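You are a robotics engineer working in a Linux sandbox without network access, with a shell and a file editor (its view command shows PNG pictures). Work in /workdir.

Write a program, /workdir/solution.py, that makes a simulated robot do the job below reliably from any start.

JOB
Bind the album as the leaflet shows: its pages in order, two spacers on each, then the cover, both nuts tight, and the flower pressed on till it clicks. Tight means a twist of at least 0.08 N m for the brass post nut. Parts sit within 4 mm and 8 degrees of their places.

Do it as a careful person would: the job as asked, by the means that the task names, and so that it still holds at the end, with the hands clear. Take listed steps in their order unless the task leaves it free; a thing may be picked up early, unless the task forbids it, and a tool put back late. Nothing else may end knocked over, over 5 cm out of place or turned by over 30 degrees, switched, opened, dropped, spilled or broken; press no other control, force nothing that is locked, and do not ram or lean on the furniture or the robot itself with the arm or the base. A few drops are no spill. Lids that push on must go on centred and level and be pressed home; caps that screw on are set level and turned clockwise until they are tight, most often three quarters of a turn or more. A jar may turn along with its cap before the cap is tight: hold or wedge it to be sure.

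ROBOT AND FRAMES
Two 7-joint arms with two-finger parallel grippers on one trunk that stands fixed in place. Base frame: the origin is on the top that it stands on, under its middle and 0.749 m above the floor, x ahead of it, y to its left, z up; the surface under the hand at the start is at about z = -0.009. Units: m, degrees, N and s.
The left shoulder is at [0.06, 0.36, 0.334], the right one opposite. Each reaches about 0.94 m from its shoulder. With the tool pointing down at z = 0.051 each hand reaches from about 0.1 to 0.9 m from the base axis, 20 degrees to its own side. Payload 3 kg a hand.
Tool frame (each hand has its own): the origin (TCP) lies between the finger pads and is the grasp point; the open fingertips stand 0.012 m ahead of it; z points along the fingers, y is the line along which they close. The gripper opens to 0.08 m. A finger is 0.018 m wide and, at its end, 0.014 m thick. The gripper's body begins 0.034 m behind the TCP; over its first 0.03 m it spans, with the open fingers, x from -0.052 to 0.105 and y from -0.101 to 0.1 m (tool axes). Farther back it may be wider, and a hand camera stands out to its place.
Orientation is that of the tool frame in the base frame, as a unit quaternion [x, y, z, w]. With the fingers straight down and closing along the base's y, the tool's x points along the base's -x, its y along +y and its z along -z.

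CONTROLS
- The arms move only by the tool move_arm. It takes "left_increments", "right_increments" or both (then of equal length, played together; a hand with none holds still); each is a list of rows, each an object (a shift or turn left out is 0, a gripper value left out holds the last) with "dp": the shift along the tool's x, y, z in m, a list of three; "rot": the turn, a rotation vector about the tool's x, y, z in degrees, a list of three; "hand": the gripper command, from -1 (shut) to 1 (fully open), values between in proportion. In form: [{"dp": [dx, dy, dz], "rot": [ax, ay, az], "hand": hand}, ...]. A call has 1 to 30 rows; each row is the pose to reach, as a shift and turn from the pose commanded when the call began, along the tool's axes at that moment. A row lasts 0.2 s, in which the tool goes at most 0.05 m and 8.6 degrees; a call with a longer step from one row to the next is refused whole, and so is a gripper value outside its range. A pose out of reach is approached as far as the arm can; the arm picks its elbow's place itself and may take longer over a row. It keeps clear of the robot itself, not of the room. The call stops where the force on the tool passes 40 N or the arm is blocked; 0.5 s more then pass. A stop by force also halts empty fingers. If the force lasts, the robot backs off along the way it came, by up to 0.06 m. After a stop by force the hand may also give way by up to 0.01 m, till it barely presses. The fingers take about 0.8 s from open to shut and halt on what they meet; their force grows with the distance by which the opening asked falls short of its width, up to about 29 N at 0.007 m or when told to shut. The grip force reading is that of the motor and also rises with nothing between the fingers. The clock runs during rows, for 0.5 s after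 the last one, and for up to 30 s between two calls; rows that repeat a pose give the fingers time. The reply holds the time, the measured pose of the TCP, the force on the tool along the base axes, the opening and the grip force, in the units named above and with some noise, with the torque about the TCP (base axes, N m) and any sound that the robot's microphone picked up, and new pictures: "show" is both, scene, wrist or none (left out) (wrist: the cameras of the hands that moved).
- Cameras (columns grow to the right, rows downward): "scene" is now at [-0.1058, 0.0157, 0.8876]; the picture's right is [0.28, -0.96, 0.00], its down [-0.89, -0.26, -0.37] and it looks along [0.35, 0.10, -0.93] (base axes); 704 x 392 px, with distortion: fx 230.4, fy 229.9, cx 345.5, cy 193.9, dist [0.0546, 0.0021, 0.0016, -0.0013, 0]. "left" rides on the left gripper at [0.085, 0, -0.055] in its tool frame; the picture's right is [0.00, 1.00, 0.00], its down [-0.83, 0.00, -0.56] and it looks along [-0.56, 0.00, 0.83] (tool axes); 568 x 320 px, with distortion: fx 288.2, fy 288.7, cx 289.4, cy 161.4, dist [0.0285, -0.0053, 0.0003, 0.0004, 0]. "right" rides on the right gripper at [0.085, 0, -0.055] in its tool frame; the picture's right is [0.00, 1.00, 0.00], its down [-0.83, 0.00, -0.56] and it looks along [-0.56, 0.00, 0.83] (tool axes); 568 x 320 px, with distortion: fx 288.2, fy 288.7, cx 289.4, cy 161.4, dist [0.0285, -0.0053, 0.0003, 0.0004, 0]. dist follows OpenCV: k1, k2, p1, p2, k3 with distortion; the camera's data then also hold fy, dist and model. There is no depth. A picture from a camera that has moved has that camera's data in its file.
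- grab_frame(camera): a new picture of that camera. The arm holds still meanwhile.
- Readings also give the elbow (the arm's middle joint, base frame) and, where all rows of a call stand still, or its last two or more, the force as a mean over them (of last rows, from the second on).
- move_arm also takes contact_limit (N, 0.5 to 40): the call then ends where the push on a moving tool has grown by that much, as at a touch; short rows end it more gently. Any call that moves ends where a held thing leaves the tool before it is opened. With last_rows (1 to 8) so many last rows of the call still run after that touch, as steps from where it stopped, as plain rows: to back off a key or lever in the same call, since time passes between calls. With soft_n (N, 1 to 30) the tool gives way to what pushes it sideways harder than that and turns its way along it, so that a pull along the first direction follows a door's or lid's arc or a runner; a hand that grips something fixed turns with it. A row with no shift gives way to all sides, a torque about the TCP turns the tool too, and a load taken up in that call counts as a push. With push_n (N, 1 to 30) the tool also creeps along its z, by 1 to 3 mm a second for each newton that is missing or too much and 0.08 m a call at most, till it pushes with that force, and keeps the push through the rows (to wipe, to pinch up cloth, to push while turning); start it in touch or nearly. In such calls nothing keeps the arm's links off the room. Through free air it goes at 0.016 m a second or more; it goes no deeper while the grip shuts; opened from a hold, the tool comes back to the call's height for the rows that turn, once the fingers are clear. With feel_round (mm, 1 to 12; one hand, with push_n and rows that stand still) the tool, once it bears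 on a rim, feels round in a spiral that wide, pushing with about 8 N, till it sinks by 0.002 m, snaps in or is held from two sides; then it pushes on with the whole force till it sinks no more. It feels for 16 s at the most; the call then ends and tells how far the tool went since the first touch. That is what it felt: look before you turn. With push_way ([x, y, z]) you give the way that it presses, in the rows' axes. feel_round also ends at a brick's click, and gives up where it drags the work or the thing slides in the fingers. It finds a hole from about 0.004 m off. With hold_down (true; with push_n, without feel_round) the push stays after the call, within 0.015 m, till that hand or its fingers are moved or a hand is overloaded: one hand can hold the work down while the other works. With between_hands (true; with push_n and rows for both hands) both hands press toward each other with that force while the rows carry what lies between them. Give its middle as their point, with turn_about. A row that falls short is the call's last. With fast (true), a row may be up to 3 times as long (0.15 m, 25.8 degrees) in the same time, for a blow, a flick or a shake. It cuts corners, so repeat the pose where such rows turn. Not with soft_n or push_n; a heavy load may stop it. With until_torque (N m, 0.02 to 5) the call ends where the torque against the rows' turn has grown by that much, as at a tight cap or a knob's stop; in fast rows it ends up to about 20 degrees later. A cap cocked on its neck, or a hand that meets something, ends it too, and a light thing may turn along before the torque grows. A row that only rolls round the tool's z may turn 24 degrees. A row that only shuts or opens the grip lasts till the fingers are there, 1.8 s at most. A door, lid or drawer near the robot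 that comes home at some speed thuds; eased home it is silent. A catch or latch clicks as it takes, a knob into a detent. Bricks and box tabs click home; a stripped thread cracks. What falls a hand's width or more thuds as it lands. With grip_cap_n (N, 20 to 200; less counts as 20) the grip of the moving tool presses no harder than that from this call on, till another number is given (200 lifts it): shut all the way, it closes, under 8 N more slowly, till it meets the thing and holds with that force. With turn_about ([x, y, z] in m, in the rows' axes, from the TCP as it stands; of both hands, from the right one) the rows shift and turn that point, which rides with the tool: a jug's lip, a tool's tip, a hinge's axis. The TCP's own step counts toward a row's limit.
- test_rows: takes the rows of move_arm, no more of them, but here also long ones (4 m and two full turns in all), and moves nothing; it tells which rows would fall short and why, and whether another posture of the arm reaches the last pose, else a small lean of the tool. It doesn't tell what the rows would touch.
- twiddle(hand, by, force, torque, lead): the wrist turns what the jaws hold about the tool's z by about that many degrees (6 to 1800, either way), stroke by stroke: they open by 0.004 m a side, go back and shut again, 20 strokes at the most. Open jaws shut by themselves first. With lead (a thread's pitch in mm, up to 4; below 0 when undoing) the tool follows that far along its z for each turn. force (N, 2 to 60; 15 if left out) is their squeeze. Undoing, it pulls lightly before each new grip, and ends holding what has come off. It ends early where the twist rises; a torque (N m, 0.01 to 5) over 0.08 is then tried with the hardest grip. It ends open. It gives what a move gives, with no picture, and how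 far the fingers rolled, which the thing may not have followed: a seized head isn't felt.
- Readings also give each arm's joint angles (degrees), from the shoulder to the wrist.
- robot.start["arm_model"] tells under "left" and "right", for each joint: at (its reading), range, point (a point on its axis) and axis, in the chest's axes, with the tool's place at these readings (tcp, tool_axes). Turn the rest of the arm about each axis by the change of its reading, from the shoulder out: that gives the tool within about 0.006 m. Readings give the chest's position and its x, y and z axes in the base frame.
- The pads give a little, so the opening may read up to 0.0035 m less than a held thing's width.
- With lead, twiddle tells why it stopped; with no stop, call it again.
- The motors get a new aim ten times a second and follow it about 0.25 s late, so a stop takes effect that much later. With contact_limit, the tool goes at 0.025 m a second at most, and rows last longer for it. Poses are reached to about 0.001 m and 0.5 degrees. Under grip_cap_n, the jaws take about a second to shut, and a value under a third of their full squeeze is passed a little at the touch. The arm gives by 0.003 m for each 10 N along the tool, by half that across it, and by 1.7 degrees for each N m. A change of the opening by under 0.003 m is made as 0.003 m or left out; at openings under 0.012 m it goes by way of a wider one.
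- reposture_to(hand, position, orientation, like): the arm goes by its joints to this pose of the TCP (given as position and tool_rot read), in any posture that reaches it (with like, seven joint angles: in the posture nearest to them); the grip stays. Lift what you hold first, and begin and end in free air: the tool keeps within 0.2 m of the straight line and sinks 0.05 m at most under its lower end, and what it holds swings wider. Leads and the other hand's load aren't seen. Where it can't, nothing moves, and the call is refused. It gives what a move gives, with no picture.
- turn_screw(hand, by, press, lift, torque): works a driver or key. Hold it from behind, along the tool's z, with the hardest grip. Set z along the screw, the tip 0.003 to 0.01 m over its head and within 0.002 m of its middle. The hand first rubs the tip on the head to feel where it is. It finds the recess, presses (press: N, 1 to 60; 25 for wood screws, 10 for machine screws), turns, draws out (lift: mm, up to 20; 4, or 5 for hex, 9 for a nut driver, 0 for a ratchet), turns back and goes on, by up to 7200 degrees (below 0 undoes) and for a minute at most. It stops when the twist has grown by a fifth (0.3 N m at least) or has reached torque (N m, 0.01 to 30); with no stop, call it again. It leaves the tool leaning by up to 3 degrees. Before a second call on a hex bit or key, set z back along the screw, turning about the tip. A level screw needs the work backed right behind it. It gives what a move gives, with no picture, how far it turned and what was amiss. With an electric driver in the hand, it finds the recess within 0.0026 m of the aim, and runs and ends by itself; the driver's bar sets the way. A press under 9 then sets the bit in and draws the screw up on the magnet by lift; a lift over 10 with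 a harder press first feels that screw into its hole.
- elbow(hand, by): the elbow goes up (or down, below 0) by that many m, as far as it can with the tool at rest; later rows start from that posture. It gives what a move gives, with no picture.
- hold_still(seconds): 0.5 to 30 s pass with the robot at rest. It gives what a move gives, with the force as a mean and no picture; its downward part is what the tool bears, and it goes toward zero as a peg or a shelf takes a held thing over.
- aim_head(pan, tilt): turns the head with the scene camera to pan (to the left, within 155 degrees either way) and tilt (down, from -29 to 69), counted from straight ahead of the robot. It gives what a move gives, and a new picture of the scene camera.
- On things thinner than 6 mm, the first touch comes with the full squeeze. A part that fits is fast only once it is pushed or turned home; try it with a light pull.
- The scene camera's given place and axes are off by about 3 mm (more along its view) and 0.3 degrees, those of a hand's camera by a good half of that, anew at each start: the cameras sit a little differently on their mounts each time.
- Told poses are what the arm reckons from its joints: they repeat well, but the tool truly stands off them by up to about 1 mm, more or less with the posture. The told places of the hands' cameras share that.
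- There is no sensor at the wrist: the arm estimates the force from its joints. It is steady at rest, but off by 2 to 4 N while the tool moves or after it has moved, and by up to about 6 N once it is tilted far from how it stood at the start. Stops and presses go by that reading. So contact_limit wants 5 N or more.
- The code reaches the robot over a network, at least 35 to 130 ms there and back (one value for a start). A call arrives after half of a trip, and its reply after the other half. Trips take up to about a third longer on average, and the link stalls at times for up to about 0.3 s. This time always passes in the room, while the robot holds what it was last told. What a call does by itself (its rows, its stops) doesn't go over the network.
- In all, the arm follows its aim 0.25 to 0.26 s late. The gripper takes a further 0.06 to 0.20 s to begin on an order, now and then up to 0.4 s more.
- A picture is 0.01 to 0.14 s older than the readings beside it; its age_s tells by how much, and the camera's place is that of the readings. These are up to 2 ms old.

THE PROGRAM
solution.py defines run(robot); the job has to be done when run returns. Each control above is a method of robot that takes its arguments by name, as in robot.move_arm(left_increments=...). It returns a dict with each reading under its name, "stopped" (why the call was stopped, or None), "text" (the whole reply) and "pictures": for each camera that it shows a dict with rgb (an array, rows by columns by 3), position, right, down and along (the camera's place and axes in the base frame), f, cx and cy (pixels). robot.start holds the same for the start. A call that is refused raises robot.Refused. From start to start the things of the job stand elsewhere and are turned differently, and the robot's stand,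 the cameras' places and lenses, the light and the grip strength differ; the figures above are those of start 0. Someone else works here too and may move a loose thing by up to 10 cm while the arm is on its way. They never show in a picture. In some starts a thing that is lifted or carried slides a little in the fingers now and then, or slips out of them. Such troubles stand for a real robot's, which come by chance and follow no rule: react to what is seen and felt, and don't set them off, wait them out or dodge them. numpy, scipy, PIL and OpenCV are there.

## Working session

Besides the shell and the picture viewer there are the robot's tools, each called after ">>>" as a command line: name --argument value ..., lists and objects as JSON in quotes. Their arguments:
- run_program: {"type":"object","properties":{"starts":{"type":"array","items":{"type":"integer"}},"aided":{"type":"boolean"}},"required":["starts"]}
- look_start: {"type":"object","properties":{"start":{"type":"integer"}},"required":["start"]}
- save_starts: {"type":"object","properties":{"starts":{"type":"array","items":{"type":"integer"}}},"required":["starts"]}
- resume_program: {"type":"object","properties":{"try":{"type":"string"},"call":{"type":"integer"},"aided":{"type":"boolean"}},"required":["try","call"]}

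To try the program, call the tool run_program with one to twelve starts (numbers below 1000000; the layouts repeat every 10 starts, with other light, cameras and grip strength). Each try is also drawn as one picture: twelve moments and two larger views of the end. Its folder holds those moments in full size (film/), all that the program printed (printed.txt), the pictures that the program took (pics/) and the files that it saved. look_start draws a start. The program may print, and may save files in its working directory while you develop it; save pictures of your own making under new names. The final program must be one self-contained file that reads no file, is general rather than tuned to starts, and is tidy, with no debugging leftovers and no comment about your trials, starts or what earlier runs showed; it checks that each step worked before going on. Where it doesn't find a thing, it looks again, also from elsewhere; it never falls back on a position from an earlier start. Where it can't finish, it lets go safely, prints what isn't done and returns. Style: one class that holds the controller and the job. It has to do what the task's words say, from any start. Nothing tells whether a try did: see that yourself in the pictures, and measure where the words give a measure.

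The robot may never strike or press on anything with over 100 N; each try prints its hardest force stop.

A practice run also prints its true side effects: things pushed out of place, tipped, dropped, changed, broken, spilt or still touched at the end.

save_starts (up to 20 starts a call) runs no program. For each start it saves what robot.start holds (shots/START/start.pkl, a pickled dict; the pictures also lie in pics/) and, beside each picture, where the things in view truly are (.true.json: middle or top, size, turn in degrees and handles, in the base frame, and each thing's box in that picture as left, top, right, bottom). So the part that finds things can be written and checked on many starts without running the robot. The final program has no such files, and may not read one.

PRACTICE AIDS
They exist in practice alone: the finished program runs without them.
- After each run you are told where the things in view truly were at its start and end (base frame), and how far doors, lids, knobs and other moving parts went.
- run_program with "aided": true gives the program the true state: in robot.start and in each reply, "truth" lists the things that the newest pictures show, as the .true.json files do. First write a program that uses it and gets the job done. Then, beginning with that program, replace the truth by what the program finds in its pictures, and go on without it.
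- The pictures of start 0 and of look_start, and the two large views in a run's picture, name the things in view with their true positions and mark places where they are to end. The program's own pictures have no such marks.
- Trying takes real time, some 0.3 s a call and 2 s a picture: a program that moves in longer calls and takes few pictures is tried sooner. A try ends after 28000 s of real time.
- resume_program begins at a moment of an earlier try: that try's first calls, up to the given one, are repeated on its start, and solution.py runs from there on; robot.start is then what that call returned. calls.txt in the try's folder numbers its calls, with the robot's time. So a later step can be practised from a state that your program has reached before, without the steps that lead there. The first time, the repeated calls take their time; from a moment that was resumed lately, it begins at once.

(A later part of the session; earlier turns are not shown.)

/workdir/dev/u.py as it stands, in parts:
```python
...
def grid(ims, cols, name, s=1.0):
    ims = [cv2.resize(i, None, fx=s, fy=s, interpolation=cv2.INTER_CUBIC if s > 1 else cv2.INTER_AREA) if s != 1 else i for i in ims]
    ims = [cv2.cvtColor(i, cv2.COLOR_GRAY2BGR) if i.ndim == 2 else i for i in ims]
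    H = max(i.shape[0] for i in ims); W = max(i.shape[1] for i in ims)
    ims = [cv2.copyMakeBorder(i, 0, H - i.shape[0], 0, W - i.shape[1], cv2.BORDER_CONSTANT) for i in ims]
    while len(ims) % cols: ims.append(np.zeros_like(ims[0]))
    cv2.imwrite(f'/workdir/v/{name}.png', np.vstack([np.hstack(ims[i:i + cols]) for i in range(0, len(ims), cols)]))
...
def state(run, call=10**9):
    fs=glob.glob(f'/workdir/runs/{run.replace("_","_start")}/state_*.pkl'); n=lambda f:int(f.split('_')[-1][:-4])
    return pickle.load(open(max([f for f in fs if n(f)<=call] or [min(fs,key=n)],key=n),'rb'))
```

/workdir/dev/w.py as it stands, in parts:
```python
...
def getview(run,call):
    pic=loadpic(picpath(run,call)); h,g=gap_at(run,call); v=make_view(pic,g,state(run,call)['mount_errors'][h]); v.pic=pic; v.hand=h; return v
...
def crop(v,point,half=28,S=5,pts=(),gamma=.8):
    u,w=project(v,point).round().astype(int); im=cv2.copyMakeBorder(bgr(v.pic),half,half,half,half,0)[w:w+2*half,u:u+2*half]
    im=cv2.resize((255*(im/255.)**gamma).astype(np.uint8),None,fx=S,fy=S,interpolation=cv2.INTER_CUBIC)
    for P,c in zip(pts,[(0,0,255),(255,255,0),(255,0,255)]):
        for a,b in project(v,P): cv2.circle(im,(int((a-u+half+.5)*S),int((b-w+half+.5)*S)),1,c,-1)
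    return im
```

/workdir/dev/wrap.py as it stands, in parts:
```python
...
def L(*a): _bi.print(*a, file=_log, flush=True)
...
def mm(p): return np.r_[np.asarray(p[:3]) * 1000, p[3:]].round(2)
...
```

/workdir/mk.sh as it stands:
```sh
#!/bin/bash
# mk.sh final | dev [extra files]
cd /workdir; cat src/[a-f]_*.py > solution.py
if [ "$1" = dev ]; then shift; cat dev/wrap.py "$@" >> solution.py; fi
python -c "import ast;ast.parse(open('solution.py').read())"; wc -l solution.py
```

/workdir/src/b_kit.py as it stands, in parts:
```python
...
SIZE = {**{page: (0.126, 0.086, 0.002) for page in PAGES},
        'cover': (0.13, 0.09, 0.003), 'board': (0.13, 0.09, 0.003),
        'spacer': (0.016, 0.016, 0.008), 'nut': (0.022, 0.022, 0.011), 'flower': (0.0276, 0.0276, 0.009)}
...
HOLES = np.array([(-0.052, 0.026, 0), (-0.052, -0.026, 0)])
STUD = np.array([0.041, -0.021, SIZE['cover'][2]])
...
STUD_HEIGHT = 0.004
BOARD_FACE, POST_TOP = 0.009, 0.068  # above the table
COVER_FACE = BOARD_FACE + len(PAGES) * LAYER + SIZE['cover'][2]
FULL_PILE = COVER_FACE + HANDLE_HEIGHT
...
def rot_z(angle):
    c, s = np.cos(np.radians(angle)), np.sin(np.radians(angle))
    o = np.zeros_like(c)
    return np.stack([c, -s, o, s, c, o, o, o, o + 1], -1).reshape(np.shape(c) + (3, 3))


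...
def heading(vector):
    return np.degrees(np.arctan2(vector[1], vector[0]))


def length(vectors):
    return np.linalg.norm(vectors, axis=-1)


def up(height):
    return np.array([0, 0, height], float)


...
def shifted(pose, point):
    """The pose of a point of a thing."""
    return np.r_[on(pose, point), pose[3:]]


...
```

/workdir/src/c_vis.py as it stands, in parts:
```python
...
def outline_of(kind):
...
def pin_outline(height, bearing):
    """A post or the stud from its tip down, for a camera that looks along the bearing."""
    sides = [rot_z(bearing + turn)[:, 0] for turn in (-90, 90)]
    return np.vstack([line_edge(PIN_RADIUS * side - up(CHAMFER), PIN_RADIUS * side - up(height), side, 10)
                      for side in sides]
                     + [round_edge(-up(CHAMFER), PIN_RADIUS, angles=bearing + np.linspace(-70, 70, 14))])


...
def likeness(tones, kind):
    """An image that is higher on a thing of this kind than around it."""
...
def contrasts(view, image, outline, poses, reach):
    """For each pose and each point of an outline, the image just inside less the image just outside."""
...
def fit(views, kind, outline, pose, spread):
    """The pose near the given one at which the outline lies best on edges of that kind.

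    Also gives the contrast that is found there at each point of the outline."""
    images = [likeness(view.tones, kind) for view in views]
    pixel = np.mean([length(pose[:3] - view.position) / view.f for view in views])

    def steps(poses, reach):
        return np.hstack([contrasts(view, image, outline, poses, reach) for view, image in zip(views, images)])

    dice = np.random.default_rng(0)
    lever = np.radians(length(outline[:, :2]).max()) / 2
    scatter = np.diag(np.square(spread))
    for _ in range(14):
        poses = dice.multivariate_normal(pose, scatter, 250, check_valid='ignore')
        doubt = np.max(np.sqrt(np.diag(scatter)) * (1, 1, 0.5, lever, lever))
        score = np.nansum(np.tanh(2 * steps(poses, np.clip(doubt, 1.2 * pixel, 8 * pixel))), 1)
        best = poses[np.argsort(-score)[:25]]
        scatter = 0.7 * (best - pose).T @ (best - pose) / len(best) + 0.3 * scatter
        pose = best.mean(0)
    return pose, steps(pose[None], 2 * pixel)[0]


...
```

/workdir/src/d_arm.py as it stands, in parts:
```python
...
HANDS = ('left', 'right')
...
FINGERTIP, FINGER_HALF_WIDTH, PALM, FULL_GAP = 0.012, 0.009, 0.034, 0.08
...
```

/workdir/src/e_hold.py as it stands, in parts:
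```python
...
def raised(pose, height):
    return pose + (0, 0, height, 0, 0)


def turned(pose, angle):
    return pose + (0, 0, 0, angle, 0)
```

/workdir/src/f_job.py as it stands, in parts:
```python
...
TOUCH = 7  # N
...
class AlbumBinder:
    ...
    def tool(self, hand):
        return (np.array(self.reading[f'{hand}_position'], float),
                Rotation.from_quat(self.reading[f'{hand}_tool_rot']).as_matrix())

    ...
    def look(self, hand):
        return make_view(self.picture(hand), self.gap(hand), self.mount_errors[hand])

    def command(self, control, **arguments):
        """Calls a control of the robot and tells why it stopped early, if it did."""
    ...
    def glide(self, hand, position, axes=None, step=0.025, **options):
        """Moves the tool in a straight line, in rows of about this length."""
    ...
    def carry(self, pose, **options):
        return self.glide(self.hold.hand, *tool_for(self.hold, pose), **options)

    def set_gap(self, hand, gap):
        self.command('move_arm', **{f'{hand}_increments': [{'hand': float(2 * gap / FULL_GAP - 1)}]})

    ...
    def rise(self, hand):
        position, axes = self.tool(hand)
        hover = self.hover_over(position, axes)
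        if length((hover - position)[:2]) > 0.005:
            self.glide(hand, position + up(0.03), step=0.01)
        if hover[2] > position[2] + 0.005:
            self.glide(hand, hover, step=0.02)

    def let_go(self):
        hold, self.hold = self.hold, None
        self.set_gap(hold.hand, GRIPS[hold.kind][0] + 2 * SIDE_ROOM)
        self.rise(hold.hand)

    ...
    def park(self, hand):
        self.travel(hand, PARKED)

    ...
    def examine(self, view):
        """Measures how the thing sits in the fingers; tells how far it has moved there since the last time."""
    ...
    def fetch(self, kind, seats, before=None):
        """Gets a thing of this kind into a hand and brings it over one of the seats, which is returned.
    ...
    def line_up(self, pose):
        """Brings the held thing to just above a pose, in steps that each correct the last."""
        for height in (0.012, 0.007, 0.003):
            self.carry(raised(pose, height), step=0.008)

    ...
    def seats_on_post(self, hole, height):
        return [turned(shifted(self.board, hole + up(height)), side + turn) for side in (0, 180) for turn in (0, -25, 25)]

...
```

View /workdir/v/a.png

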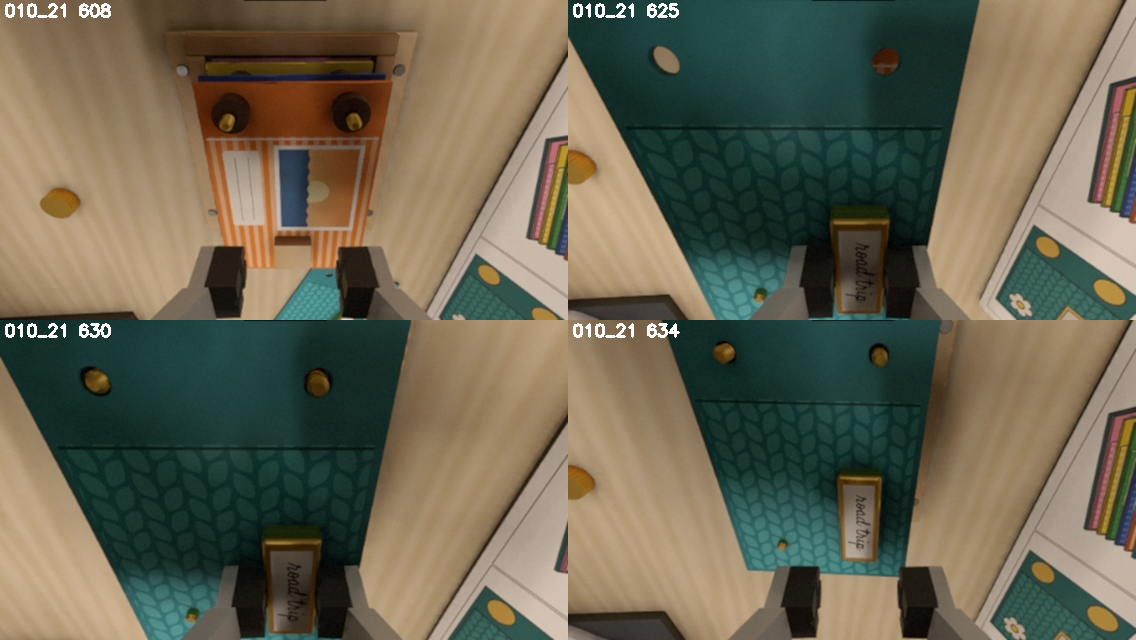

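```bash
cd /workdir && python - <<'E'
import re
p='src/c_vis.py'; s=open(p).read()
s=s.replace('''    Also gives the contrast that is found there at each point of the outline."""
    images = [likeness(view.tones, kind) for view in views]
    pixel = np.mean([length(pose[:3] - view.position) / view.f for view in views])

    def steps(poses, reach):
        return np.hstack([contrasts(view, image, outline, poses, reach) for view, image in zip(views, images)])

    dice = np.random.default_rng(0)
    lever = np.radians(length(outline[:, :2]).max()) / 2
''','''    Each view may have an outline of its own. Also gives the contrast that is found at each of their points."""
    images = [likeness(view.tones, kind) for view in views]
    outlines = np.broadcast_to(outline, (len(views), *np.shape(outline)[-2:]))
    pixel = np.mean([length(pose[:3] - view.position) / view.f for view in views])

    def steps(poses, reach):
        return np.hstack([contrasts(*one, poses, reach) for one in zip(views, images, outlines)])

    dice = np.random.default_rng(0)
    lever = np.radians(length(outlines[..., :2]).max()) / 2
''')
s=s.replace('''        score = np.nansum(np.tanh(2 * steps(poses, np.clip(doubt, 1.2 * pixel, 8 * pixel))), 1)
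''','''        edges = np.tanh(2 * steps(poses, np.clip(doubt, 1.2 * pixel, 8 * pixel)))
        usual = np.nansum(edges, 0) / np.maximum(np.isfinite(edges).sum(0), 1)
        score = np.where(np.isnan(edges), usual, edges).sum(1)
''')
open(p,'w').write(s)
E
cat > dev/x1.py <<'E'
def load(d, f):
    vars(d).update(_pk.load(open(f, 'rb')))
def find_pin(d, hand, tip, height):
    position, axes = d.tool(hand)
    d.glide(hand, position + rot_z(d.board[3]) @ (0, 0.05, 0), axes)
    views = [d.look(hand)]
    d.glide(hand, position, axes)
    views.append(d.look(hand))
    outlines = [pin_outline(height, heading(tip - view.position)) for view in views]
    pose, steps = fit(views, 'post', outlines, np.r_[tip, 0, 0], (0.0015, 0.0015, 0.001, 0, 0))
    d.examine(views[1])
    return pose[:3]
def nut(d, hole, off, lead, torque):
    seat = d.fetch('nut', d.seats_on_post(hole, POST_TOP))
    hand = d.hold.hand
    tip = find_pin(d, hand, seat[:3], 0.005)
    top = shifted(np.r_[tip, seat[3:]], off)
    d.line_up(top)
    d.look(hand)
    d.carry(raised(top, -0.005), step=0.001, contact_limit=TOUCH)
    d.look(hand)
    d.hold = None
    for _ in range(4):
        d.command('twiddle', hand=hand, by=1080, lead=lead, torque=torque)
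        L(d.reading['text'])
        d.look(hand)
        if 'twist' in d.reading['text'] and 'no stop' not in d.reading['text'] and d.tool(hand)[0][2] < tip[2] + 0.0095: break
    d.set_gap(hand, 0.034); d.rise(hand); d.look(hand)
def experiment(d):
    load(d, '/workdir/runs/010_start21/state_603.pkl')
    d.pile = FULL_PILE; d.things = [t for t in d.things if t.kind != 'cover']; d.loose['cover'] = 0; d.board[2] = -0.0085
    nut(d, HOLES[0], (0, 0, 0), 0.8, 0.13)
E
./mk.sh dev dev/x1.py; grep -n "twiddle" runs/009_start*/printed.txt runs/009_start*/log.txt 2>/dev/null | cut -c1-600 | head
```

```text
1227 solution.py
```

```bash
cd /workdir && cat > st <<'E'
#!/usr/bin/env python3
# st run call : writes dev/state.py with the embedded state
import sys,base64
b=open(f'/workdir/runs/{sys.argv[1].replace("_","_start")}/state_{sys.argv[2]}.pkl','rb').read()
open('/workdir/dev/state.py','w').write(f"def load(d):\n    import base64\n    vars(d).update(_pk.loads(base64.b64decode({base64.b64encode(b)!r})))\n")
E
chmod +x st; ./st 010_21 603; sed -i '1,2d; s/load(d, .*/load(d)/' dev/x1.py; ./mk.sh dev dev/state.py dev/x1.py; tail -3 runs/010_start21/calls.txt | cut -c1-200
```

```text
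1228 solution.py
635 880.9 s reposture_to
636 882.9 s reposture_to
637 883.8 s reposture_to
```

>>> resume_program --try "010_start21" --call 637

```text
start 21: the program ran to its end; ended at 1032 s after 32 calls; force stops 0; side effects: none; picture: runs/011_start21/film.png
truly, at the start (base frame, m): pink album page middle [0.557, 0.224, -0.003], turned 154.0 degrees; yellow album page middle [0.369, 0.123, -0.003], turned -73.0 degrees; green album page middle [0.463, -0.444, -0.003], turned 105.0 degrees; brown spacer middle [0.493, -0.331, -0.005], turned -4.0 degrees; blue album page middle [0.283, 0.328, -0.003], turned -62.0 degrees; orange album page middle [0.2, -0.021, -0.003], turned -2.0 degrees; teal front cover middle [0.37, -0.267, -0.003], turned -116.0 degrees; brass post nut middle [0.242, -0.31, -0.003], turned 106.0 degrees; brass post nut middle [0.165, -0.1, -0.003], turned -136.0 degrees; white flower middle [0.272, -0.464, -0.004], turned -106.0 degrees; album leaflet middle [0.582, -0.095, 0.124], turned -97.0 degrees; teal back board middle [0.343, -0.066, 0.029], turned -94.0 degrees; brass corner cap middle [0.33, -0.625, -0.003], turned -94.0 degrees
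truly, at the end (base frame, m): pink album page middle [0.342, -0.067, 0.005], turned -94.0 degrees; yellow album page middle [0.342, -0.067, 0.015], turned -93.0 degrees; green album page middle [0.341, -0.085, 0.026], turned -94.0 degrees; blue album page middle [0.343, -0.067, 0.036], turned -94.0 degrees; orange album page middle [0.343, -0.067, 0.046], turned -94.0 degrees; teal front cover middle [0.342, -0.067, 0.056], turned -95.0 degrees; brass post nut middle [0.242, -0.31, -0.003], turned 106.0 degrees; brass post nut middle [0.372, -0.017, 0.061], turned -130.0 degrees; teal back board middle [0.343, -0.067, 0.029], turned -94.0 degrees; album leaflet middle [0.587, -0.093, 0.124], turned -96.0 degrees; brass corner cap middle [0.275, -0.621, -0.003], turned -94.0 degrees; brass corner cap middle [0.33, -0.625, -0.003], turned -94.0 degrees; white glazed frame middle [0.295, -0.777, -0.003], turned -93.0 degrees; brass corner cap middle [0.385, -0.628, -0.003], turned -94.0 degrees
```

```bash
cd /workdir; W=420 ./lg 011_21 13 40 | grep -v "^left_\|^right_\|^chest\|^head\|^time"
```

```text
 #13 left {n: 5, dp: [0.1, 0.0, -99.7]} t 901.5 [ 165.8 -101. 105.9] F [0.5, -0.7, -1.3] T 0.0 gap 0.0209 q [ 73 12 4 142 -2 26 3] 
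 #14 rep right {} t 902.4 [ 240.4 -671.8 380.2] F [0.5, -2.3, 1.4] T -0.24 gap 0.0258 q [-58 -36 -2 145 -1 71 1] 
 #15 rep left {} t 904.7 [371.6 -16. 105.5] F [0.4, -0.8, -0.8] T 0.05 gap 0.0209 q [ 49 14 1 140 0 26 -18] 
 #16 left {n: 3, dp: [-21.1, 45.3, 0.2]} t 905.9 [422. -19.3 104.9] F [-0.9, -0.2, -0.3] T 0.08 gap 0.0209 q [ 46 18 0 133 0 29 -23] 
 #17 grab_frame left
 #18 left {n: 3, dp: [21.2, -45.9, -0.7]} t 908.0 [372.5 -15.6 105.5] F [0.4, -1.2, -1.9] T 0.17 gap 0.0209 q [ 48 14 2 140 -1 27 -18] 
 #19 grab_frame left
 fit post [372.16 -15.29 60.51 0. 0. ] d [-0.41 0.03 1.01 0. 0. ] sup 1.00 vis 1.00 med 0.79
EXAMINE [call 19 t 908.0 cpu 3]
 fit nut [ -1.71 0.35 -13.7 0. 0. ] d [0.25 0.21 0. 0. 0. ] sup 1.00 vis 0.57 med 0.67
 examine -> 0.00032969543385824964
 #20 left {n: 3, dp: [-1.4, -0.5, 19.3]} t 909.4 [371.8 -17.4 86.5] F [-0.7, -0.8, -0.5] T 0.08 gap 0.0209 q [ 49 17 2 139 -1 23 -18] 
 #21 left {n: 1, dp: [0.2, 0.7, 5.3]} t 910.2 [372.7 -15.8 80.9] F [-0.1, -0.8, 0.4] T 0.08 gap 0.0209 q [ 48 18 2 139 -1 22 -18] 
 #22 left {n: 1, dp: [-1.0, -0.7, 3.7]} t 911.0 [372.2 -17.8 77.4] F [0.3, -0.6, 0.3] T 0.04 gap 0.0209 q [ 49 19 2 139 -1 23 -18] 
 #23 grab_frame left
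 #24 left {cl: 7, n: 9, dp: [0.6, 0.5, 8.2]} t 913.5 [372.7 -17.5 73.6] F [0.0, -1.4, 0.1] T 0.1 gap 0.0209 q [ 48 19 2 139 -1 22 -18] STOP stopped in row 9 the force on the tool changed by as much as was asked; the commanded pose now lies on the rows line, as far along as the tool got
 #25 grab_frame left
 #26 twiddle left {by: 1080, lead: 0.8, torque: 0.13} t 974.3 [372.1 -16.3 70.3] F [0.8, -0.9, 0.9] T 0.13 gap 0.0331 q [ -4 32 49 136 -49 31 -165] TEXT fingers rolled: 1080.0 | strokes: 7 
fingers rolled: 1080.0
strokes: 7
 #27 grab_frame left
 #28 twiddle left {by: 1080, lead: 0.8, torque: 0.13} t 1029.8 [371.9 -16.2 68.6] F [0.4, 0.2, -0.9] T 0.11 gap 0.0331 q [ 3 28 42 136 -42 28 -109] TEXT fingers rolled: 702.0 | strokes: 6 | stopped: the twist at the wrist rose to the torque asked for STOP the twist at the wrist rose to the torque asked for
fingers rolled: 702.0
strokes: 6
stopped: the twist at the wrist rose to the torque asked for
 #29 grab_frame left
 #30 left {n: 1, hand: -0.1} t 1030.7 [371.9 -16.2 68.6] F [0.4, 0.2, -0.9] T 0.13 gap 0.0331 q [ 3 28 42 136 -42 28 -109] 
 #31 left {n: 2, dp: [0.0, 0.1, -36.7]} t 1031.7 [371.1 -16.1 105.5] F [0.6, -0.7, -1.8] T 0.07 gap 0.0331 q [ -3 23 50 138 -34 31 -114] 
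 #32 grab_frame left
END 1031.7 3.166642108
```

```bash
cd /workdir && C=3 S=0.8 ./pp 011_21 17 19 25 27 29 32; cat runs/011_start21/printed.txt | tail -5; ls runs/011_start21
```

```text
calls.txt
film
film.png
log.txt
pics
printed.txt
solution.py
```

View /workdir/v/a.png

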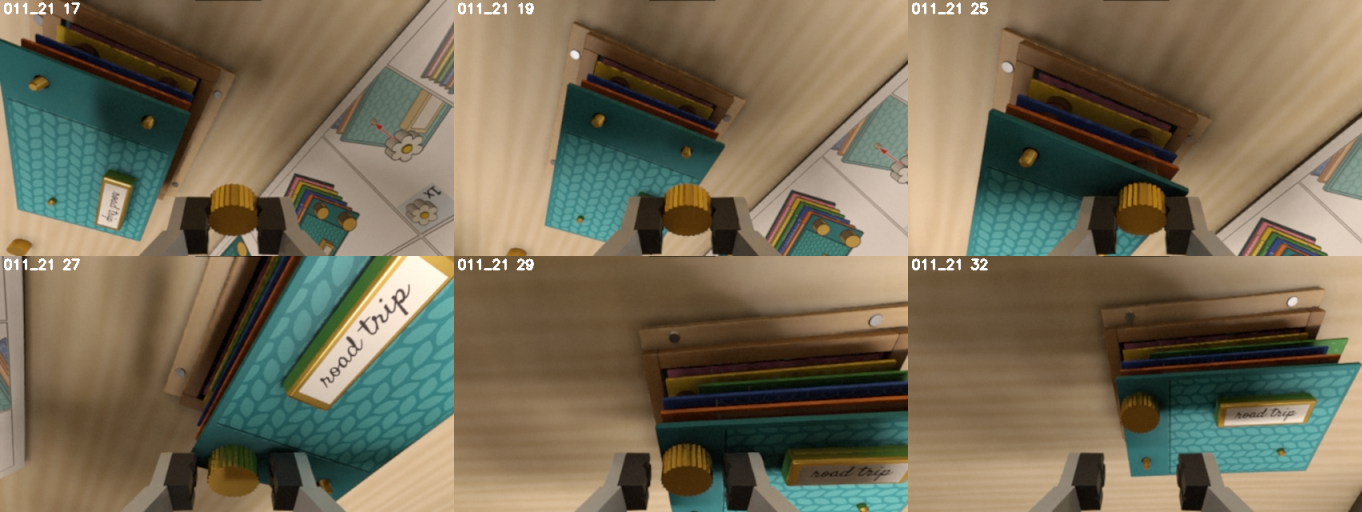

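```bash
cd /workdir && tail -2 runs/011_start21/calls.txt && python - <<'E'
s=open('dev/x1.py').read()
s=s[:s.index('def experiment')]+'''
def flower(d):
    stud = shifted(raised(d.board, COVER_FACE - SIZE['cover'][2]), STUD)
    seat = d.fetch('flower', [turned(stud, t) for t in (-90, 90)])
    hand = d.hold.hand
    position, axes = d.tool(hand)
    d.glide(hand, position + axes @ (-0.04, 0.03, 0), axes); views = [d.look(hand)]
    d.glide(hand, position + axes @ (-0.04, -0.03, 0), axes); views.append(d.look(hand))
    d.glide(hand, position, axes); views.append(d.look(hand))
    tip = seat[:3] + up(STUD_HEIGHT)
    outlines = [pin_outline(0.004, heading(tip - view.position)) for view in views]
    pose, steps = fit(views, 'post', outlines, np.r_[tip, 0, 0], (0.0015, 0.0015, 0.001, 0, 0))
    c, _ = fit(views, 'cover', outline_of('cover'), raised(d.board, COVER_FACE - 0.003), (0.001, 0.001, 0.001, 1, 0))
    L('stud by cover', mm(shifted(c, STUD)))
    d.examine(views[2])
    top = np.r_[pose[:3], seat[3:]]
    d.line_up(top)
    d.look(hand)
    d.carry(raised(top, -0.008), step=0.001, contact_limit=TOUCH)
    d.look(hand)
    d.carry(raised(top, -0.012), step=0.0005, contact_limit=15)
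    L(d.reading['text'][-300:], list(d.reading))
    d.look(hand)
    d.let_go(); d.look(hand)
    d.set_gap(hand, 0)
    d.glide(hand, top[:3] + up(0.009 + FINGERTIP + 0.004))
    d.glide(hand, top[:3] + up(0.009 + FINGERTIP - 0.02), step=0.001, contact_limit=30)
    L(d.reading['text'][-300:], list(d.reading))
    d.rise(hand); d.set_gap(hand, 0.04); d.look(hand)
def experiment(d):
    load(d)
    d.pile = FULL_PILE; d.things = [t for t in d.things if t.kind != 'cover' and t.pose[0] > 0.2]; d.loose['cover'] = 0; d.board[2] = -0.0085
    d.glide('left', np.array([.372, -.0162, .075])); d.glide('left', np.array([.372, -.0162, .069]))
    d.command('twiddle', hand='left', by=180, lead=0.8, torque=0.2)
    d.look('left'); d.rise('left')
    nut(d, HOLES[1], (0, 0.002, 0), 1.0, 0.13)
    flower(d)
    for hand in HANDS: d.rise(hand); d.park(hand)
'''
s=s.replace("        L(d.reading['text'])\n","").replace("if 'twist' in d.reading['text'] and 'no stop' not in d.reading['text'] and d.tool(hand)[0][2] < tip[2] + 0.0095: break","if d.reading['stopped']: break")
open('dev/x1.py','w').write(s)
E
./mk.sh dev dev/state.py dev/x1.py
```

```text
668 1031.7 s move_arm
669 1031.8 s grab_frame
1261 solution.py
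```

>>> resume_program --try "011_start21" --call 669

```text
start 21: the program ran to its end; ended at 1306 s after 121 calls; force stops 0; side effects: none; picture: runs/012_start21/film.png
truly, at the start (base frame, m): pink album page middle [0.557, 0.224, -0.003], turned 154.0 degrees; yellow album page middle [0.369, 0.123, -0.003], turned -73.0 degrees; green album page middle [0.463, -0.444, -0.003], turned 105.0 degrees; brown spacer middle [0.493, -0.331, -0.005], turned -4.0 degrees; blue album page middle [0.283, 0.328, -0.003], turned -62.0 degrees; orange album page middle [0.2, -0.021, -0.003], turned -2.0 degrees; teal front cover middle [0.37, -0.267, -0.003], turned -116.0 degrees; brass post nut middle [0.242, -0.31, -0.003], turned 106.0 degrees; brass post nut middle [0.165, -0.1, -0.003], turned -136.0 degrees; white flower middle [0.272, -0.464, -0.004], turned -106.0 degrees; album leaflet middle [0.582, -0.095, 0.124], turned -97.0 degrees; teal back board middle [0.343, -0.066, 0.029], turned -94.0 degrees; brass corner cap middle [0.33, -0.625, -0.003], turned -94.0 degrees
truly, at the end (base frame, m): pink album page middle [0.344, -0.066, 0.005], turned -93.0 degrees; yellow album page middle [0.345, -0.066, 0.015], turned -92.0 degrees; green album page middle [0.342, -0.083, 0.026], turned -97.0 degrees; blue album page middle [0.343, -0.065, 0.036], turned -94.0 degrees; orange album page middle [0.344, -0.066, 0.046], turned -93.0 degrees; teal front cover middle [0.344, -0.066, 0.056], turned -93.0 degrees; brass post nut middle [0.32, -0.012, 0.061], turned 145.0 degrees; brass post nut middle [0.372, -0.016, 0.061], turned -130.0 degrees; white flower middle [0.328, -0.104, 0.062], turned 87.0 degrees; brass corner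 cap middle [0.275, -0.621, -0.003], turned -94.0 degrees; brass corner cap middle [0.33, -0.625, -0.003], turned -94.0 degrees; white glazed frame middle [0.295, -0.777, -0.003], turned -93.0 degrees; brass corner cap middle [0.385, -0.628, -0.003], turned -94.0 degrees
```

```bash
cd /workdir; W=260 ./lg 012_21 1 4 ; grep -n "PICK\|SET_DOWN" runs/012_start21/log.txt; W=260 ./lg 012_21 20 42 | grep -v "^left_\|^right_\|^chest\|^head\|^time"
```

```text
 #1 left {n: 2, dp: [0.5, 0.0, 30.2]} t 1032.8 [372. -16.4 74.9] F [0.8, -0.5, -0.6] T 0.11 gap 0.0331 q [ 2 27 44 137 -41 29 -110] 
 #2 left {n: 1, dp: [-0.0, -0.2, 5.9]} t 1033.7 [372.4 -16. 69.1] F [0.7, 0.0, 0.3] T 0.23 gap 0.0331 q [ 3 28 42 136 -42 28 -109] 
 #3 twiddle left {by: 180, lead: 0.8, torque: 0.2} t 1049.1 [372.4 -16.2 69. ] F [-0.2, -0.9, -0.4] T -0.12 gap 0.0331 q [ -5 33 50 135 -51 32 -151] TEXT fingers rolled: 37.0 | strokes: 2 | stopped: the twist at the wrist rose to the torque asked for STOP the 
 #4 grab_frame left
6:PICK left nut turn 0 lean -15 [ 239.18 -311.16   -9.69  255.      0.  ] cost 0.70 [call 5 t 1050.3 cpu 4]
27:SET_DOWN  [call 18 t 1068.7 cpu 4]
37:PICK left nut turn 0 lean 0 [ 175.   -165.44   -9.69  270.      0.  ] cost 0.00 [call 26 t 1081.2 cpu 5]
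80:PICK right flower turn 0 lean 28 [ 269.33 -463.81   -9.69  -15.91    0.  ] cost 0.28 [call 57 t 1225.8 cpu 7]
104:SET_DOWN  [call 73 t 1246.9 cpu 7]
114:PICK right flower turn 0 lean 0 [ 375.   -515.44   -9.69    0.      0.  ] cost 0.00 [call 81 t 1258.1 cpu 8]
 #20 rep left {} t 1072.3 [ 175.1 -149.2 105.1] F [0.7, -0.8, -2.2] T 0.01 gap 0.0209 q [ 63 17 13 142 0 7 -15] 
 #21 left {n: 3, dp: [-0.3, 0.3, 71.6]} t 1073.6 [ 175.9 -168.2 35.9] F [1.0, -0.6, -1.5] T 0.09 gap 0.0209 q [ 68 30 8 136 -2 -1 -13] 
 #22 left {cl: 9, n: 7, dp: [7.5, -0.6, 25.9]} t 1075.6 [ 175.3 -167.4 9.4] F [0.3, -0.6, -1.1] T 0.06 gap 0.0209 q [ 70 35 6 134 -3 -4 -13] 
 #23 left {cl: 7, n: 7, dp: [1.3, -0.1, 6.3]} t 1077.5 [ 175.6 -168.4 7.3] F [-0.3, -0.5, -0.5] T 0.12 gap 0.0209 q [ 69 35 7 134 -3 -3 -13] STOP stopped in row 7 the force on the tool changed by as much as was asked; the commanded pose now lies on the rows li
LET_GO [call 23 t 1077.5 cpu 5]
 #24 left {n: 1, hand: -0.2} t 1078.6 [ 175.6 -168.4 7.3] F [-0.3, -0.2, -1.0] T 0.11 gap 0.0319 q [ 69 35 7 134 -3 -3 -13] 
 #25 left {n: 3, dp: [-7.6, -0.1, -29.0]} t 1079.8 [ 174.8 -167.6 37.3] F [0.4, -0.5, -2.2] T 0.0 gap 0.0319 q [ 68 30 8 136 -3 0 -12] 
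 #26 left {n: 4, dp: [-1.0, 0.8, -70.1]} t 1081.2 [ 176.9 -150.5 105.2] F [0.0, -0.8, -1.6] T 0.07 gap 0.0319 q [ 62 18 13 142 -1 7 -14] 
PICK left nut turn 0 lean 0 [ 175. -165.44 -9.69 270. 0. ] cost 0.00 [call 26 t 1081.2 cpu 5]
 #27 rep right {} t 1082.6 [ 240.1 -671.9 380.1] F [0.4, -2.7, 1.1] T -0.26 gap 0.0258 q [-57 -36 -2 145 -1 71 1] 
 #28 rep left {} t 1084.0 [ 175.1 -165.3 105.3] F [0.2, -1.8, -1.2] T -0.01 gap 0.0319 q [ 79 20 -2 130 1 30 -13] 
 #29 left {n: 1, hand: -0.2} t 1084.8 [ 175.3 -165.2 105.1] F [0.4, -1.8, -1.1] T -0.02 gap 0.0319 q [ 79 20 -2 130 1 30 -13] 
 #30 grab_frame left
 fit nut [ 175.86 -167.81 -9.69 270. 0. ] d [ 0.86 -2.37 0. 0. 0. ] sup 1.00 vis 1.00 med 0.58
 judge nut 1.00
 #31 left {n: 3, dp: [-2.4, 0.6, 71.3]} t 1086.2 [ 175.5 -167.7 33.9] F [0.5, -0.5, 0.1] T 0.13 gap 0.0319 q [ 78 30 -1 127 1 22 -13] 
 #32 grab_frame left
 fit nut [ 176.09 -168.25 -9.69 270. 0. ] d [ 0.23 -0.44 0. 0. 0. ] sup 1.00 vis 1.00 med 0.54
 judge nut 1.00
 #33 left {cl: 9, n: 7, dp: [-0.6, 0.6, 27.1]} t 1088.3 [ 176.5 -168.4 7. ] F [0.2, -0.9, -0.5] T 0.12 gap 0.0319 q [ 78 34 0 126 1 20 -12] 
 #34 left {cl: 7, n: 12, dp: [0.1, -0.4, 11.2]} t 1090.3 [ 176.3 -168.3 3.9] F [0.1, -1.3, -0.3] T 0.11 gap 0.0319 q [ 78 35 0 126 1 19 -12] STOP stopped in row 7 the force on the tool changed by as much as was asked; the commanded pose now lies on the rows li
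 #35 left {n: 1, dp: [0.1, -0.2, -1.5]} t 1091.1 [ 176.1 -168.1 5. ] F [0.2, -0.8, -1.3] T 0.02 gap 0.0319 q [ 78 35 0 126 0 20 -13] 
 #36 left {n: 1, hand: -1.0} t 1092.1 [ 175.9 -168. 4.9] F [0.3, -1.4, -1.3] T 0.1 gap 0.0209 q [ 78 35 0 126 1 19 -13] 
 #37 grab_frame left
EXAMINE [call 37 t 1092.1 cpu 6]
 fit nut [ -1.78 -0.21 -13. 0. 0. ] d [-1.78 -0.21 -0. 0. 0. ] sup 1.00 vis 0.53 med 0.43
 examine -> 0.0017933745688070186
 #38 left {n: 6, dp: [-0.1, 0.0, -100.4]} t 1094.0 [ 175.9 -167.7 105.4] F [0.8, -0.7, -1.5] T -0.05 gap 0.0209 q [ 77 20 0 130 0 30 -12] 
 #39 rep right {} t 1094.9 [ 240.1 -671.8 380.1] F [0.4, -2.7, 1.1] T -0.25 gap 0.0258 q [-57 -36 -2 145 -1 71 1] 
 #40 rep left {} t 1097.2 [319.8 -12.6 105. ] F [0.5, -0.8, -0.9] T 0.08 gap 0.0209 q [ 54 10 1 146 0 24 -14] 
 #41 left {n: 2, dp: [-21.1, 45.3, 0.0]} t 1098.2 [370.6 -15.4 104.9] F [0.3, 0.0, -1.2] T -0.05 gap 0.0209 q [ 50 14 0 140 0 26 -19] 
 #42 grab_frame left
```

```bash
cd /workdir && W=230 ./lg 012_21 88 121 | grep -v "^left_\|^right_\|^chest\|^head\|^time"
```

```text
 #88 right {cl: 9, n: 7, dp: [-0.1, 0.4, 26.4], rot: [-0.2, 0.2, -1.8]} t 1265.2 [ 375.7 -516.3 7. ] F [-1.2, -2.0, 2.2] T 0.05 gap 0.035 q [-26 21 0 160 0 -1 -27] 
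 #89 right {cl: 7, n: 12, dp: [-0.0, 0.4, 11.2]} t 1267.3 [ 375.9 -516.6 3.7] F [-1.1, -1.8, 0.1] T -0.11 gap 0.035 q [-26 22 0 160 0 -2 -27] STOP stopped in row 8 the force on the tool changed by as much as was asked; the command
 #90 right {n: 1, dp: [0.2, 0.6, -1.5]} t 1268.2 [ 375.9 -516. 5.1] F [-0.5, -2.1, -0.4] T -0.26 gap 0.035 q [-26 21 0 160 0 -1 -27] 
 #91 right {n: 1, hand: -1.0} t 1269.4 [ 375.9 -516. 5.1] F [-0.6, -2.3, -0.3] T -0.25 gap 0.0239 q [-26 21 0 160 0 -1 -27] 
 #92 grab_frame right
EXAMINE [call 92 t 1269.4 cpu 8]
 fit flower [ -0.88 -0.18 -13.4 0.51 0. ] d [-0.88 -0.18 -0. 0.51 0. ] sup 0.94 vis 0.53 med 0.46
 examine -> 0.0010469079921018904
 #93 right {n: 6, dp: [-0.0, 0.1, -100.2]} t 1271.5 [ 375.4 -515.7 105.4] F [-1.2, -1.8, 0.2] T -0.25 gap 0.0239 q [-27 -2 0 165 0 18 -27] 
 #94 rep left {} t 1272.3 [239.9 672.2 380.4] F [0.8, 0.1, -0.5] T 0.08 gap 0.0342 q [-58 -36 -2 145 -1 70 1] 
 #95 rep right {} t 1275.6 [ 319.5 -104.7 105.8] F [-0.3, -2.7, 0.1] T -0.22 gap 0.0239 q [ 15 -1 30 163 2 18 -133] 
 #96 right {n: 2, dp: [-40.0, 30.0, 0.0]} t 1276.6 [ 277.1 -132.6 105.5] F [-0.4, -2.6, 0.5] T -0.11 gap 0.0239 q [ 21 -8 30 171 14 17 -139] 
 #97 grab_frame right
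 #98 right {n: 3, dp: [0.5, -60.7, -0.4]} t 1277.9 [281.9 -71.1 106. ] F [-1.4, -1.5, 0.5] T -0.16 gap 0.0239 q [ 18 -1 35 163 2 18 -125] 
 #99 grab_frame right
 #100 right {n: 3, dp: [39.8, 31.0, 0.2]} t 1279.2 [ 319.8 -105.8 105.6] F [-1.4, -2.1, -0.1] T -0.21 gap 0.0239 q [ 14 -1 30 163 2 18 -133] 
 #101 grab_frame right
 fit post [ 323.54 -105.78 59.61 0. 0. ] d [ 4.14 -0.85 2.11 0. 0. ] sup 1.00 vis 1.00 med 0.82
 fit cover [344.85 -66.99 50.05 -92.57 0. ] d [ 1.73 -1.55 -0.45 1.3 0. ] sup 0.76 vis 0.62 med 0.67
stud by cover [ 322.03 -107.01 53.05 -92.57 0. ]
EXAMINE [call 101 t 1279.2 cpu 8]
 fit flower [ 0.18 -0.35 -13.4 -0.91 0. ] d [ 1.06 -0.17 0. -1.42 0. ] sup 0.41 vis 0.57 med 0.09
 examine -> 0.0014879418450649462
 #102 right {n: 3, dp: [3.9, 0.1, 20.6]} t 1280.8 [ 323.1 -105.6 84.8] F [0.2, -2.7, 1.8] T -0.22 gap 0.0239 q [ 14 4 28 162 -7 15 -128] 
 #103 right {n: 1, dp: [0.7, 0.5, 4.8]} t 1281.6 [ 323.7 -106.4 80. ] F [-1.2, -1.4, 0.8] T -0.06 gap 0.0239 q [ 14 6 27 162 -11 14 -126] 
 #104 right {n: 1, dp: [-0.0, -0.3, 4.0]} t 1282.4 [ 323.8 -106.4 75.9] F [-1.6, -0.8, 1.0] T -0.04 gap 0.0239 q [ 15 7 26 161 -13 13 -124] 
 #105 grab_frame right
 #106 right {cl: 7, n: 11, dp: [-0.1, -0.2, 10.9]} t 1284.7 [ 324.5 -106.2 71.2] F [-1.1, -1.8, 3.4] T -0.15 gap 0.0239 q [ 16 8 24 161 -16 12 -122] STOP stopped in row 8 the force on the tool changed by as much as was asked; the 
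 #107 grab_frame right
 #108 right {cl: 15, n: 21, dp: [-0.8, 0.0, 10.2]} t 1289.2 [ 323.6 -105.5 67.5] F [0.5, 0.7, 1.8] T -0.1 gap 0.0239 q [ 17 9 23 161 -18 12 -120] STOP stopped in row 19 the force on the tool changed by as much as was asked; the co
120.0]
stopped in row 19 the force on the tool changed by as much as was asked; the commanded pose now lies on the rows line, as far along as the tool got [stopped, text, time, left_position, left_tool_rot, left_force, left_wrist_torque,
 #109 grab_frame right
LET_GO [call 109 t 1289.2 cpu 8]
 #110 right {n: 1, hand: -0.1} t 1290.4 [ 323.5 -105.9 67.4] F [0.3, 0.2, 0.2] T -0.1 gap 0.035 q [ 17 9 23 161 -18 12 -120] 
 #111 right {n: 2, dp: [0.1, 0.1, -37.9]} t 1291.4 [ 323.9 -106.2 105.6] F [-0.3, -2.3, 1.4] T -0.14 gap 0.035 q [ 13 -1 31 162 1 19 -133] 
 #112 grab_frame right
 #113 right {n: 1, hand: -1.0} t 1292.7 [ 324. -106. 105.6] F [-0.3, -2.4, 1.2] T -0.12 gap 0.0 q [ 13 -1 31 162 1 19 -133] 
 #114 right {n: 1, dp: [-0.5, -0.3, 21.0]} t 1293.6 [ 323.1 -105.7 84.7] F [-0.9, -1.7, 1.4] T -0.14 gap 0.0 q [ 13 5 29 162 -10 15 -126] 
 #115 right {cl: 30, n: 25, dp: [0.4, -0.1, 24.1]} t 1297.8 [ 324.7 -104.8 77.8] F [-0.1, -0.5, 5.4] T -0.19 gap 0.0 q [ 13 6 28 161 -14 14 -123] STOP stopped in row 18 the force on the tool changed by as much as was asked; the co
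stopped in row 18 the force on the tool changed by as much as was asked; the commanded pose now lies on the rows line, as far along as the tool got [stopped, text, time, left_position, left_tool_rot, left_force, left_wrist_torque,
 #116 right {n: 2, dp: [0.1, 0.1, -27.5]} t 1298.8 [ 323.3 -105.7 103.6] F [-0.8, -3.4, 0.1] T -0.22 gap 0.0 q [ 11 0 33 162 0 18 -133] 
 #117 right {n: 1, hand: 0.0} t 1300.0 [ 323.3 -105.6 103.5] F [-1.1, -3.2, 0.0] T -0.21 gap 0.0399 q [ 11 0 33 162 1 19 -133] 
 #118 grab_frame right
 #119 rep left {} t 1300.9 [239.9 672.2 380.4] F [0.6, 0.3, -0.4] T 0.09 gap 0.0342 q [-58 -36 -2 145 -1 70 1] 
 #120 rep right {} t 1304.9 [ 234.9 -663.5 340.7] F [-2.1, -1.8, 0.8] T -0.19 gap 0.0399 q [-59 -36 -1 152 0 64 0] 
 #121 rep right {} t 1305.9 [ 239.6 -672.3 380.2] F [-0.4, -1.0, 0.3] T -0.23 gap 0.0399 q [-59 -36 -1 146 -1 70 0] 
END 1305.9 8.498013431
```

```bash
cd /workdir && W=260 ./lg 012_21 43 57;  C=3 S=0.8 ./pp 012_21 97 99 101 105 107 109 112 118 57
```

```text
 #43 left {n: 3, dp: [20.9, -46.4, 0.0]} t 1099.5 [319.4 -12.7 105. ] F [1.2, 0.5, -0.7] T -0.01 gap 0.0209 q [ 53 10 2 146 -1 23 -13] 
 #44 grab_frame left
 fit post [320.37 -12.67 61.34 0. 0. ] d [-0.32 -0.87 1.84 0. 0. ] sup 1.00 vis 1.00 med 0.84
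EXAMINE [call 44 t 1099.5 cpu 6]
 fit nut [ -1.7 0.46 -13. 0. 0. ] d [0.08 0.66 0. 0. 0. ] sup 0.88 vis 0.53 med 0.71
 examine -> 0.0006675673197661683
 #45 left {n: 3, dp: [-2.0, 2.5, 18.7]} t 1101.0 [322.7 -13.9 86.4] F [-0.3, -0.2, -0.1] T 0.05 gap 0.0209 q [ 53 14 2 146 -1 21 -13] 
 #46 left {n: 1, dp: [0.3, -0.2, 5.1]} t 1101.9 [322.3 -13.7 81.7] F [0.2, -1.1, -0.4] T 0.07 gap 0.0209 q [ 53 14 2 146 -1 20 -13] 
 #47 left {n: 1, dp: [-0.0, 0.1, 4.4]} t 1102.7 [322.3 -14. 76.9] F [0.0, -0.4, -1.2] T 0.11 gap 0.0209 q [ 53 15 1 145 -2 20 -12] 
 #48 grab_frame left
 #49 left {cl: 7, n: 8, dp: [0.2, 0.2, 7.6]} t 1104.9 [321.5 -13.5 73.3] F [0.0, -1.0, 0.3] T 0.08 gap 0.0209 q [ 53 16 2 145 -2 19 -13] STOP stopped in row 7 the force on the tool changed by as much as was asked; the commanded pose now lies on the rows line, 
 #50 grab_frame left
 #51 twiddle left {by: 1080, lead: 1.0, torque: 0.13} t 1168.1 [320.9 -11.7 70.4] F [0.3, -0.6, -1.0] T 0.07 gap 0.0331 q [ -4 28 51 142 -50 28 -160] TEXT fingers rolled: 1080.0 | strokes: 7 
 #52 grab_frame left
 #53 twiddle left {by: 1080, lead: 1.0, torque: 0.13} t 1223.9 [319.8 -12.1 68.6] F [0.2, 0.0, -0.9] T -0.07 gap 0.0342 q [ 5 24 43 143 -42 24 -99] TEXT fingers rolled: 712.0 | strokes: 6 | stopped: the twist at the wrist rose to the torque asked for STOP the 
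 #54 grab_frame left
 #55 left {n: 1, hand: -0.1} t 1224.8 [319.8 -12.1 68.6] F [0.2, 0.1, -0.8] T -0.07 gap 0.0342 q [ 5 24 43 143 -42 24 -99] 
 #56 left {n: 2, dp: [0.1, 0.3, -36.7]} t 1225.8 [319.4 -11.1 105.1] F [0.4, -0.7, -1.7] T 0.09 gap 0.0342 q [ -3 18 53 145 -32 27 -107] 
 #57 grab_frame left
PICK right flower turn 0 lean 28 [ 269.33 -463.81 -9.69 -15.91 0. ] cost 0.28 [call 57 t 1225.8 cpu 7]
```

View /workdir/v/a.png

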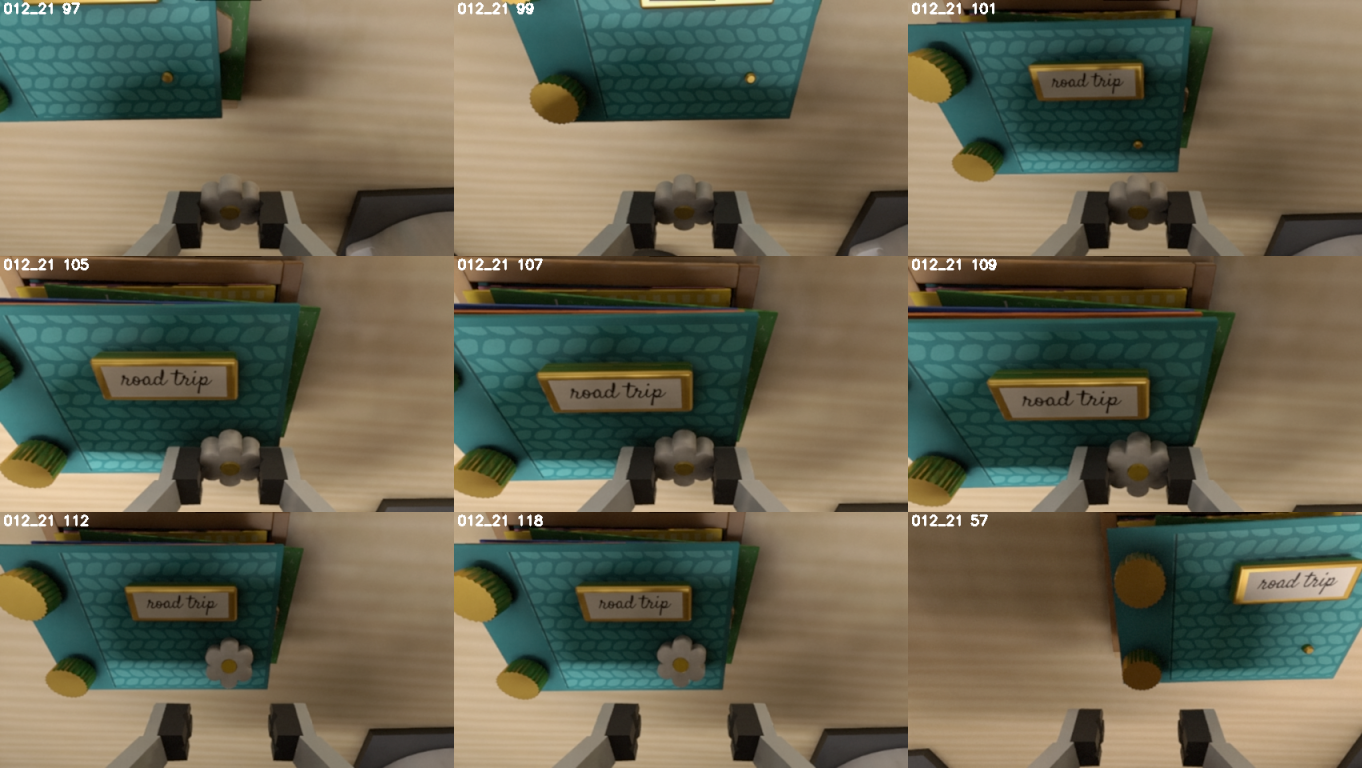

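```bash
cd /workdir && cp runs/010_start21/state_603.pkl runs/012_start21/state_0.pkl; cp runs/010_start21/state_603.pkl runs/011_start21/state_0.pkl; cat > dev/w2.py <<'E'
from w import *
ims=[]
tip=np.array([.32354,-.10578,.05961])
for n in (97,99,101):
    v=getview('012_21',n); o=pin_outline(.004,heading(tip-v.position))
    ims.append(crop(v,tip-up(.002),16,8,[tip+o[::2,:3]]))
for n in (92,101):
    v=getview('012_21',n); ims.append(crop(v,v.tcp-up(.008),43,3))
for n,run,tip in ((17,'011_21',[372.16,-15.29,60.51]),(19,'011_21',[372.16,-15.29,60.51]),(42,'012_21',[320.37,-12.67,61.34]),(44,'012_21',[320.37,-12.67,61.34])):
    tip=np.array(tip)/1000; v=getview(run,n); o=pin_outline(.005,heading(tip-v.position))
    ims.append(crop(v,tip-up(.003),16,8,[tip+o[::2,:3]]))
v=getview('012_21',105); ims.append(crop(v,v.tcp-up(.008),43,3))
grid(ims,5,'a')
E
cd dev && python w2.py
```

```text
(no output)
```

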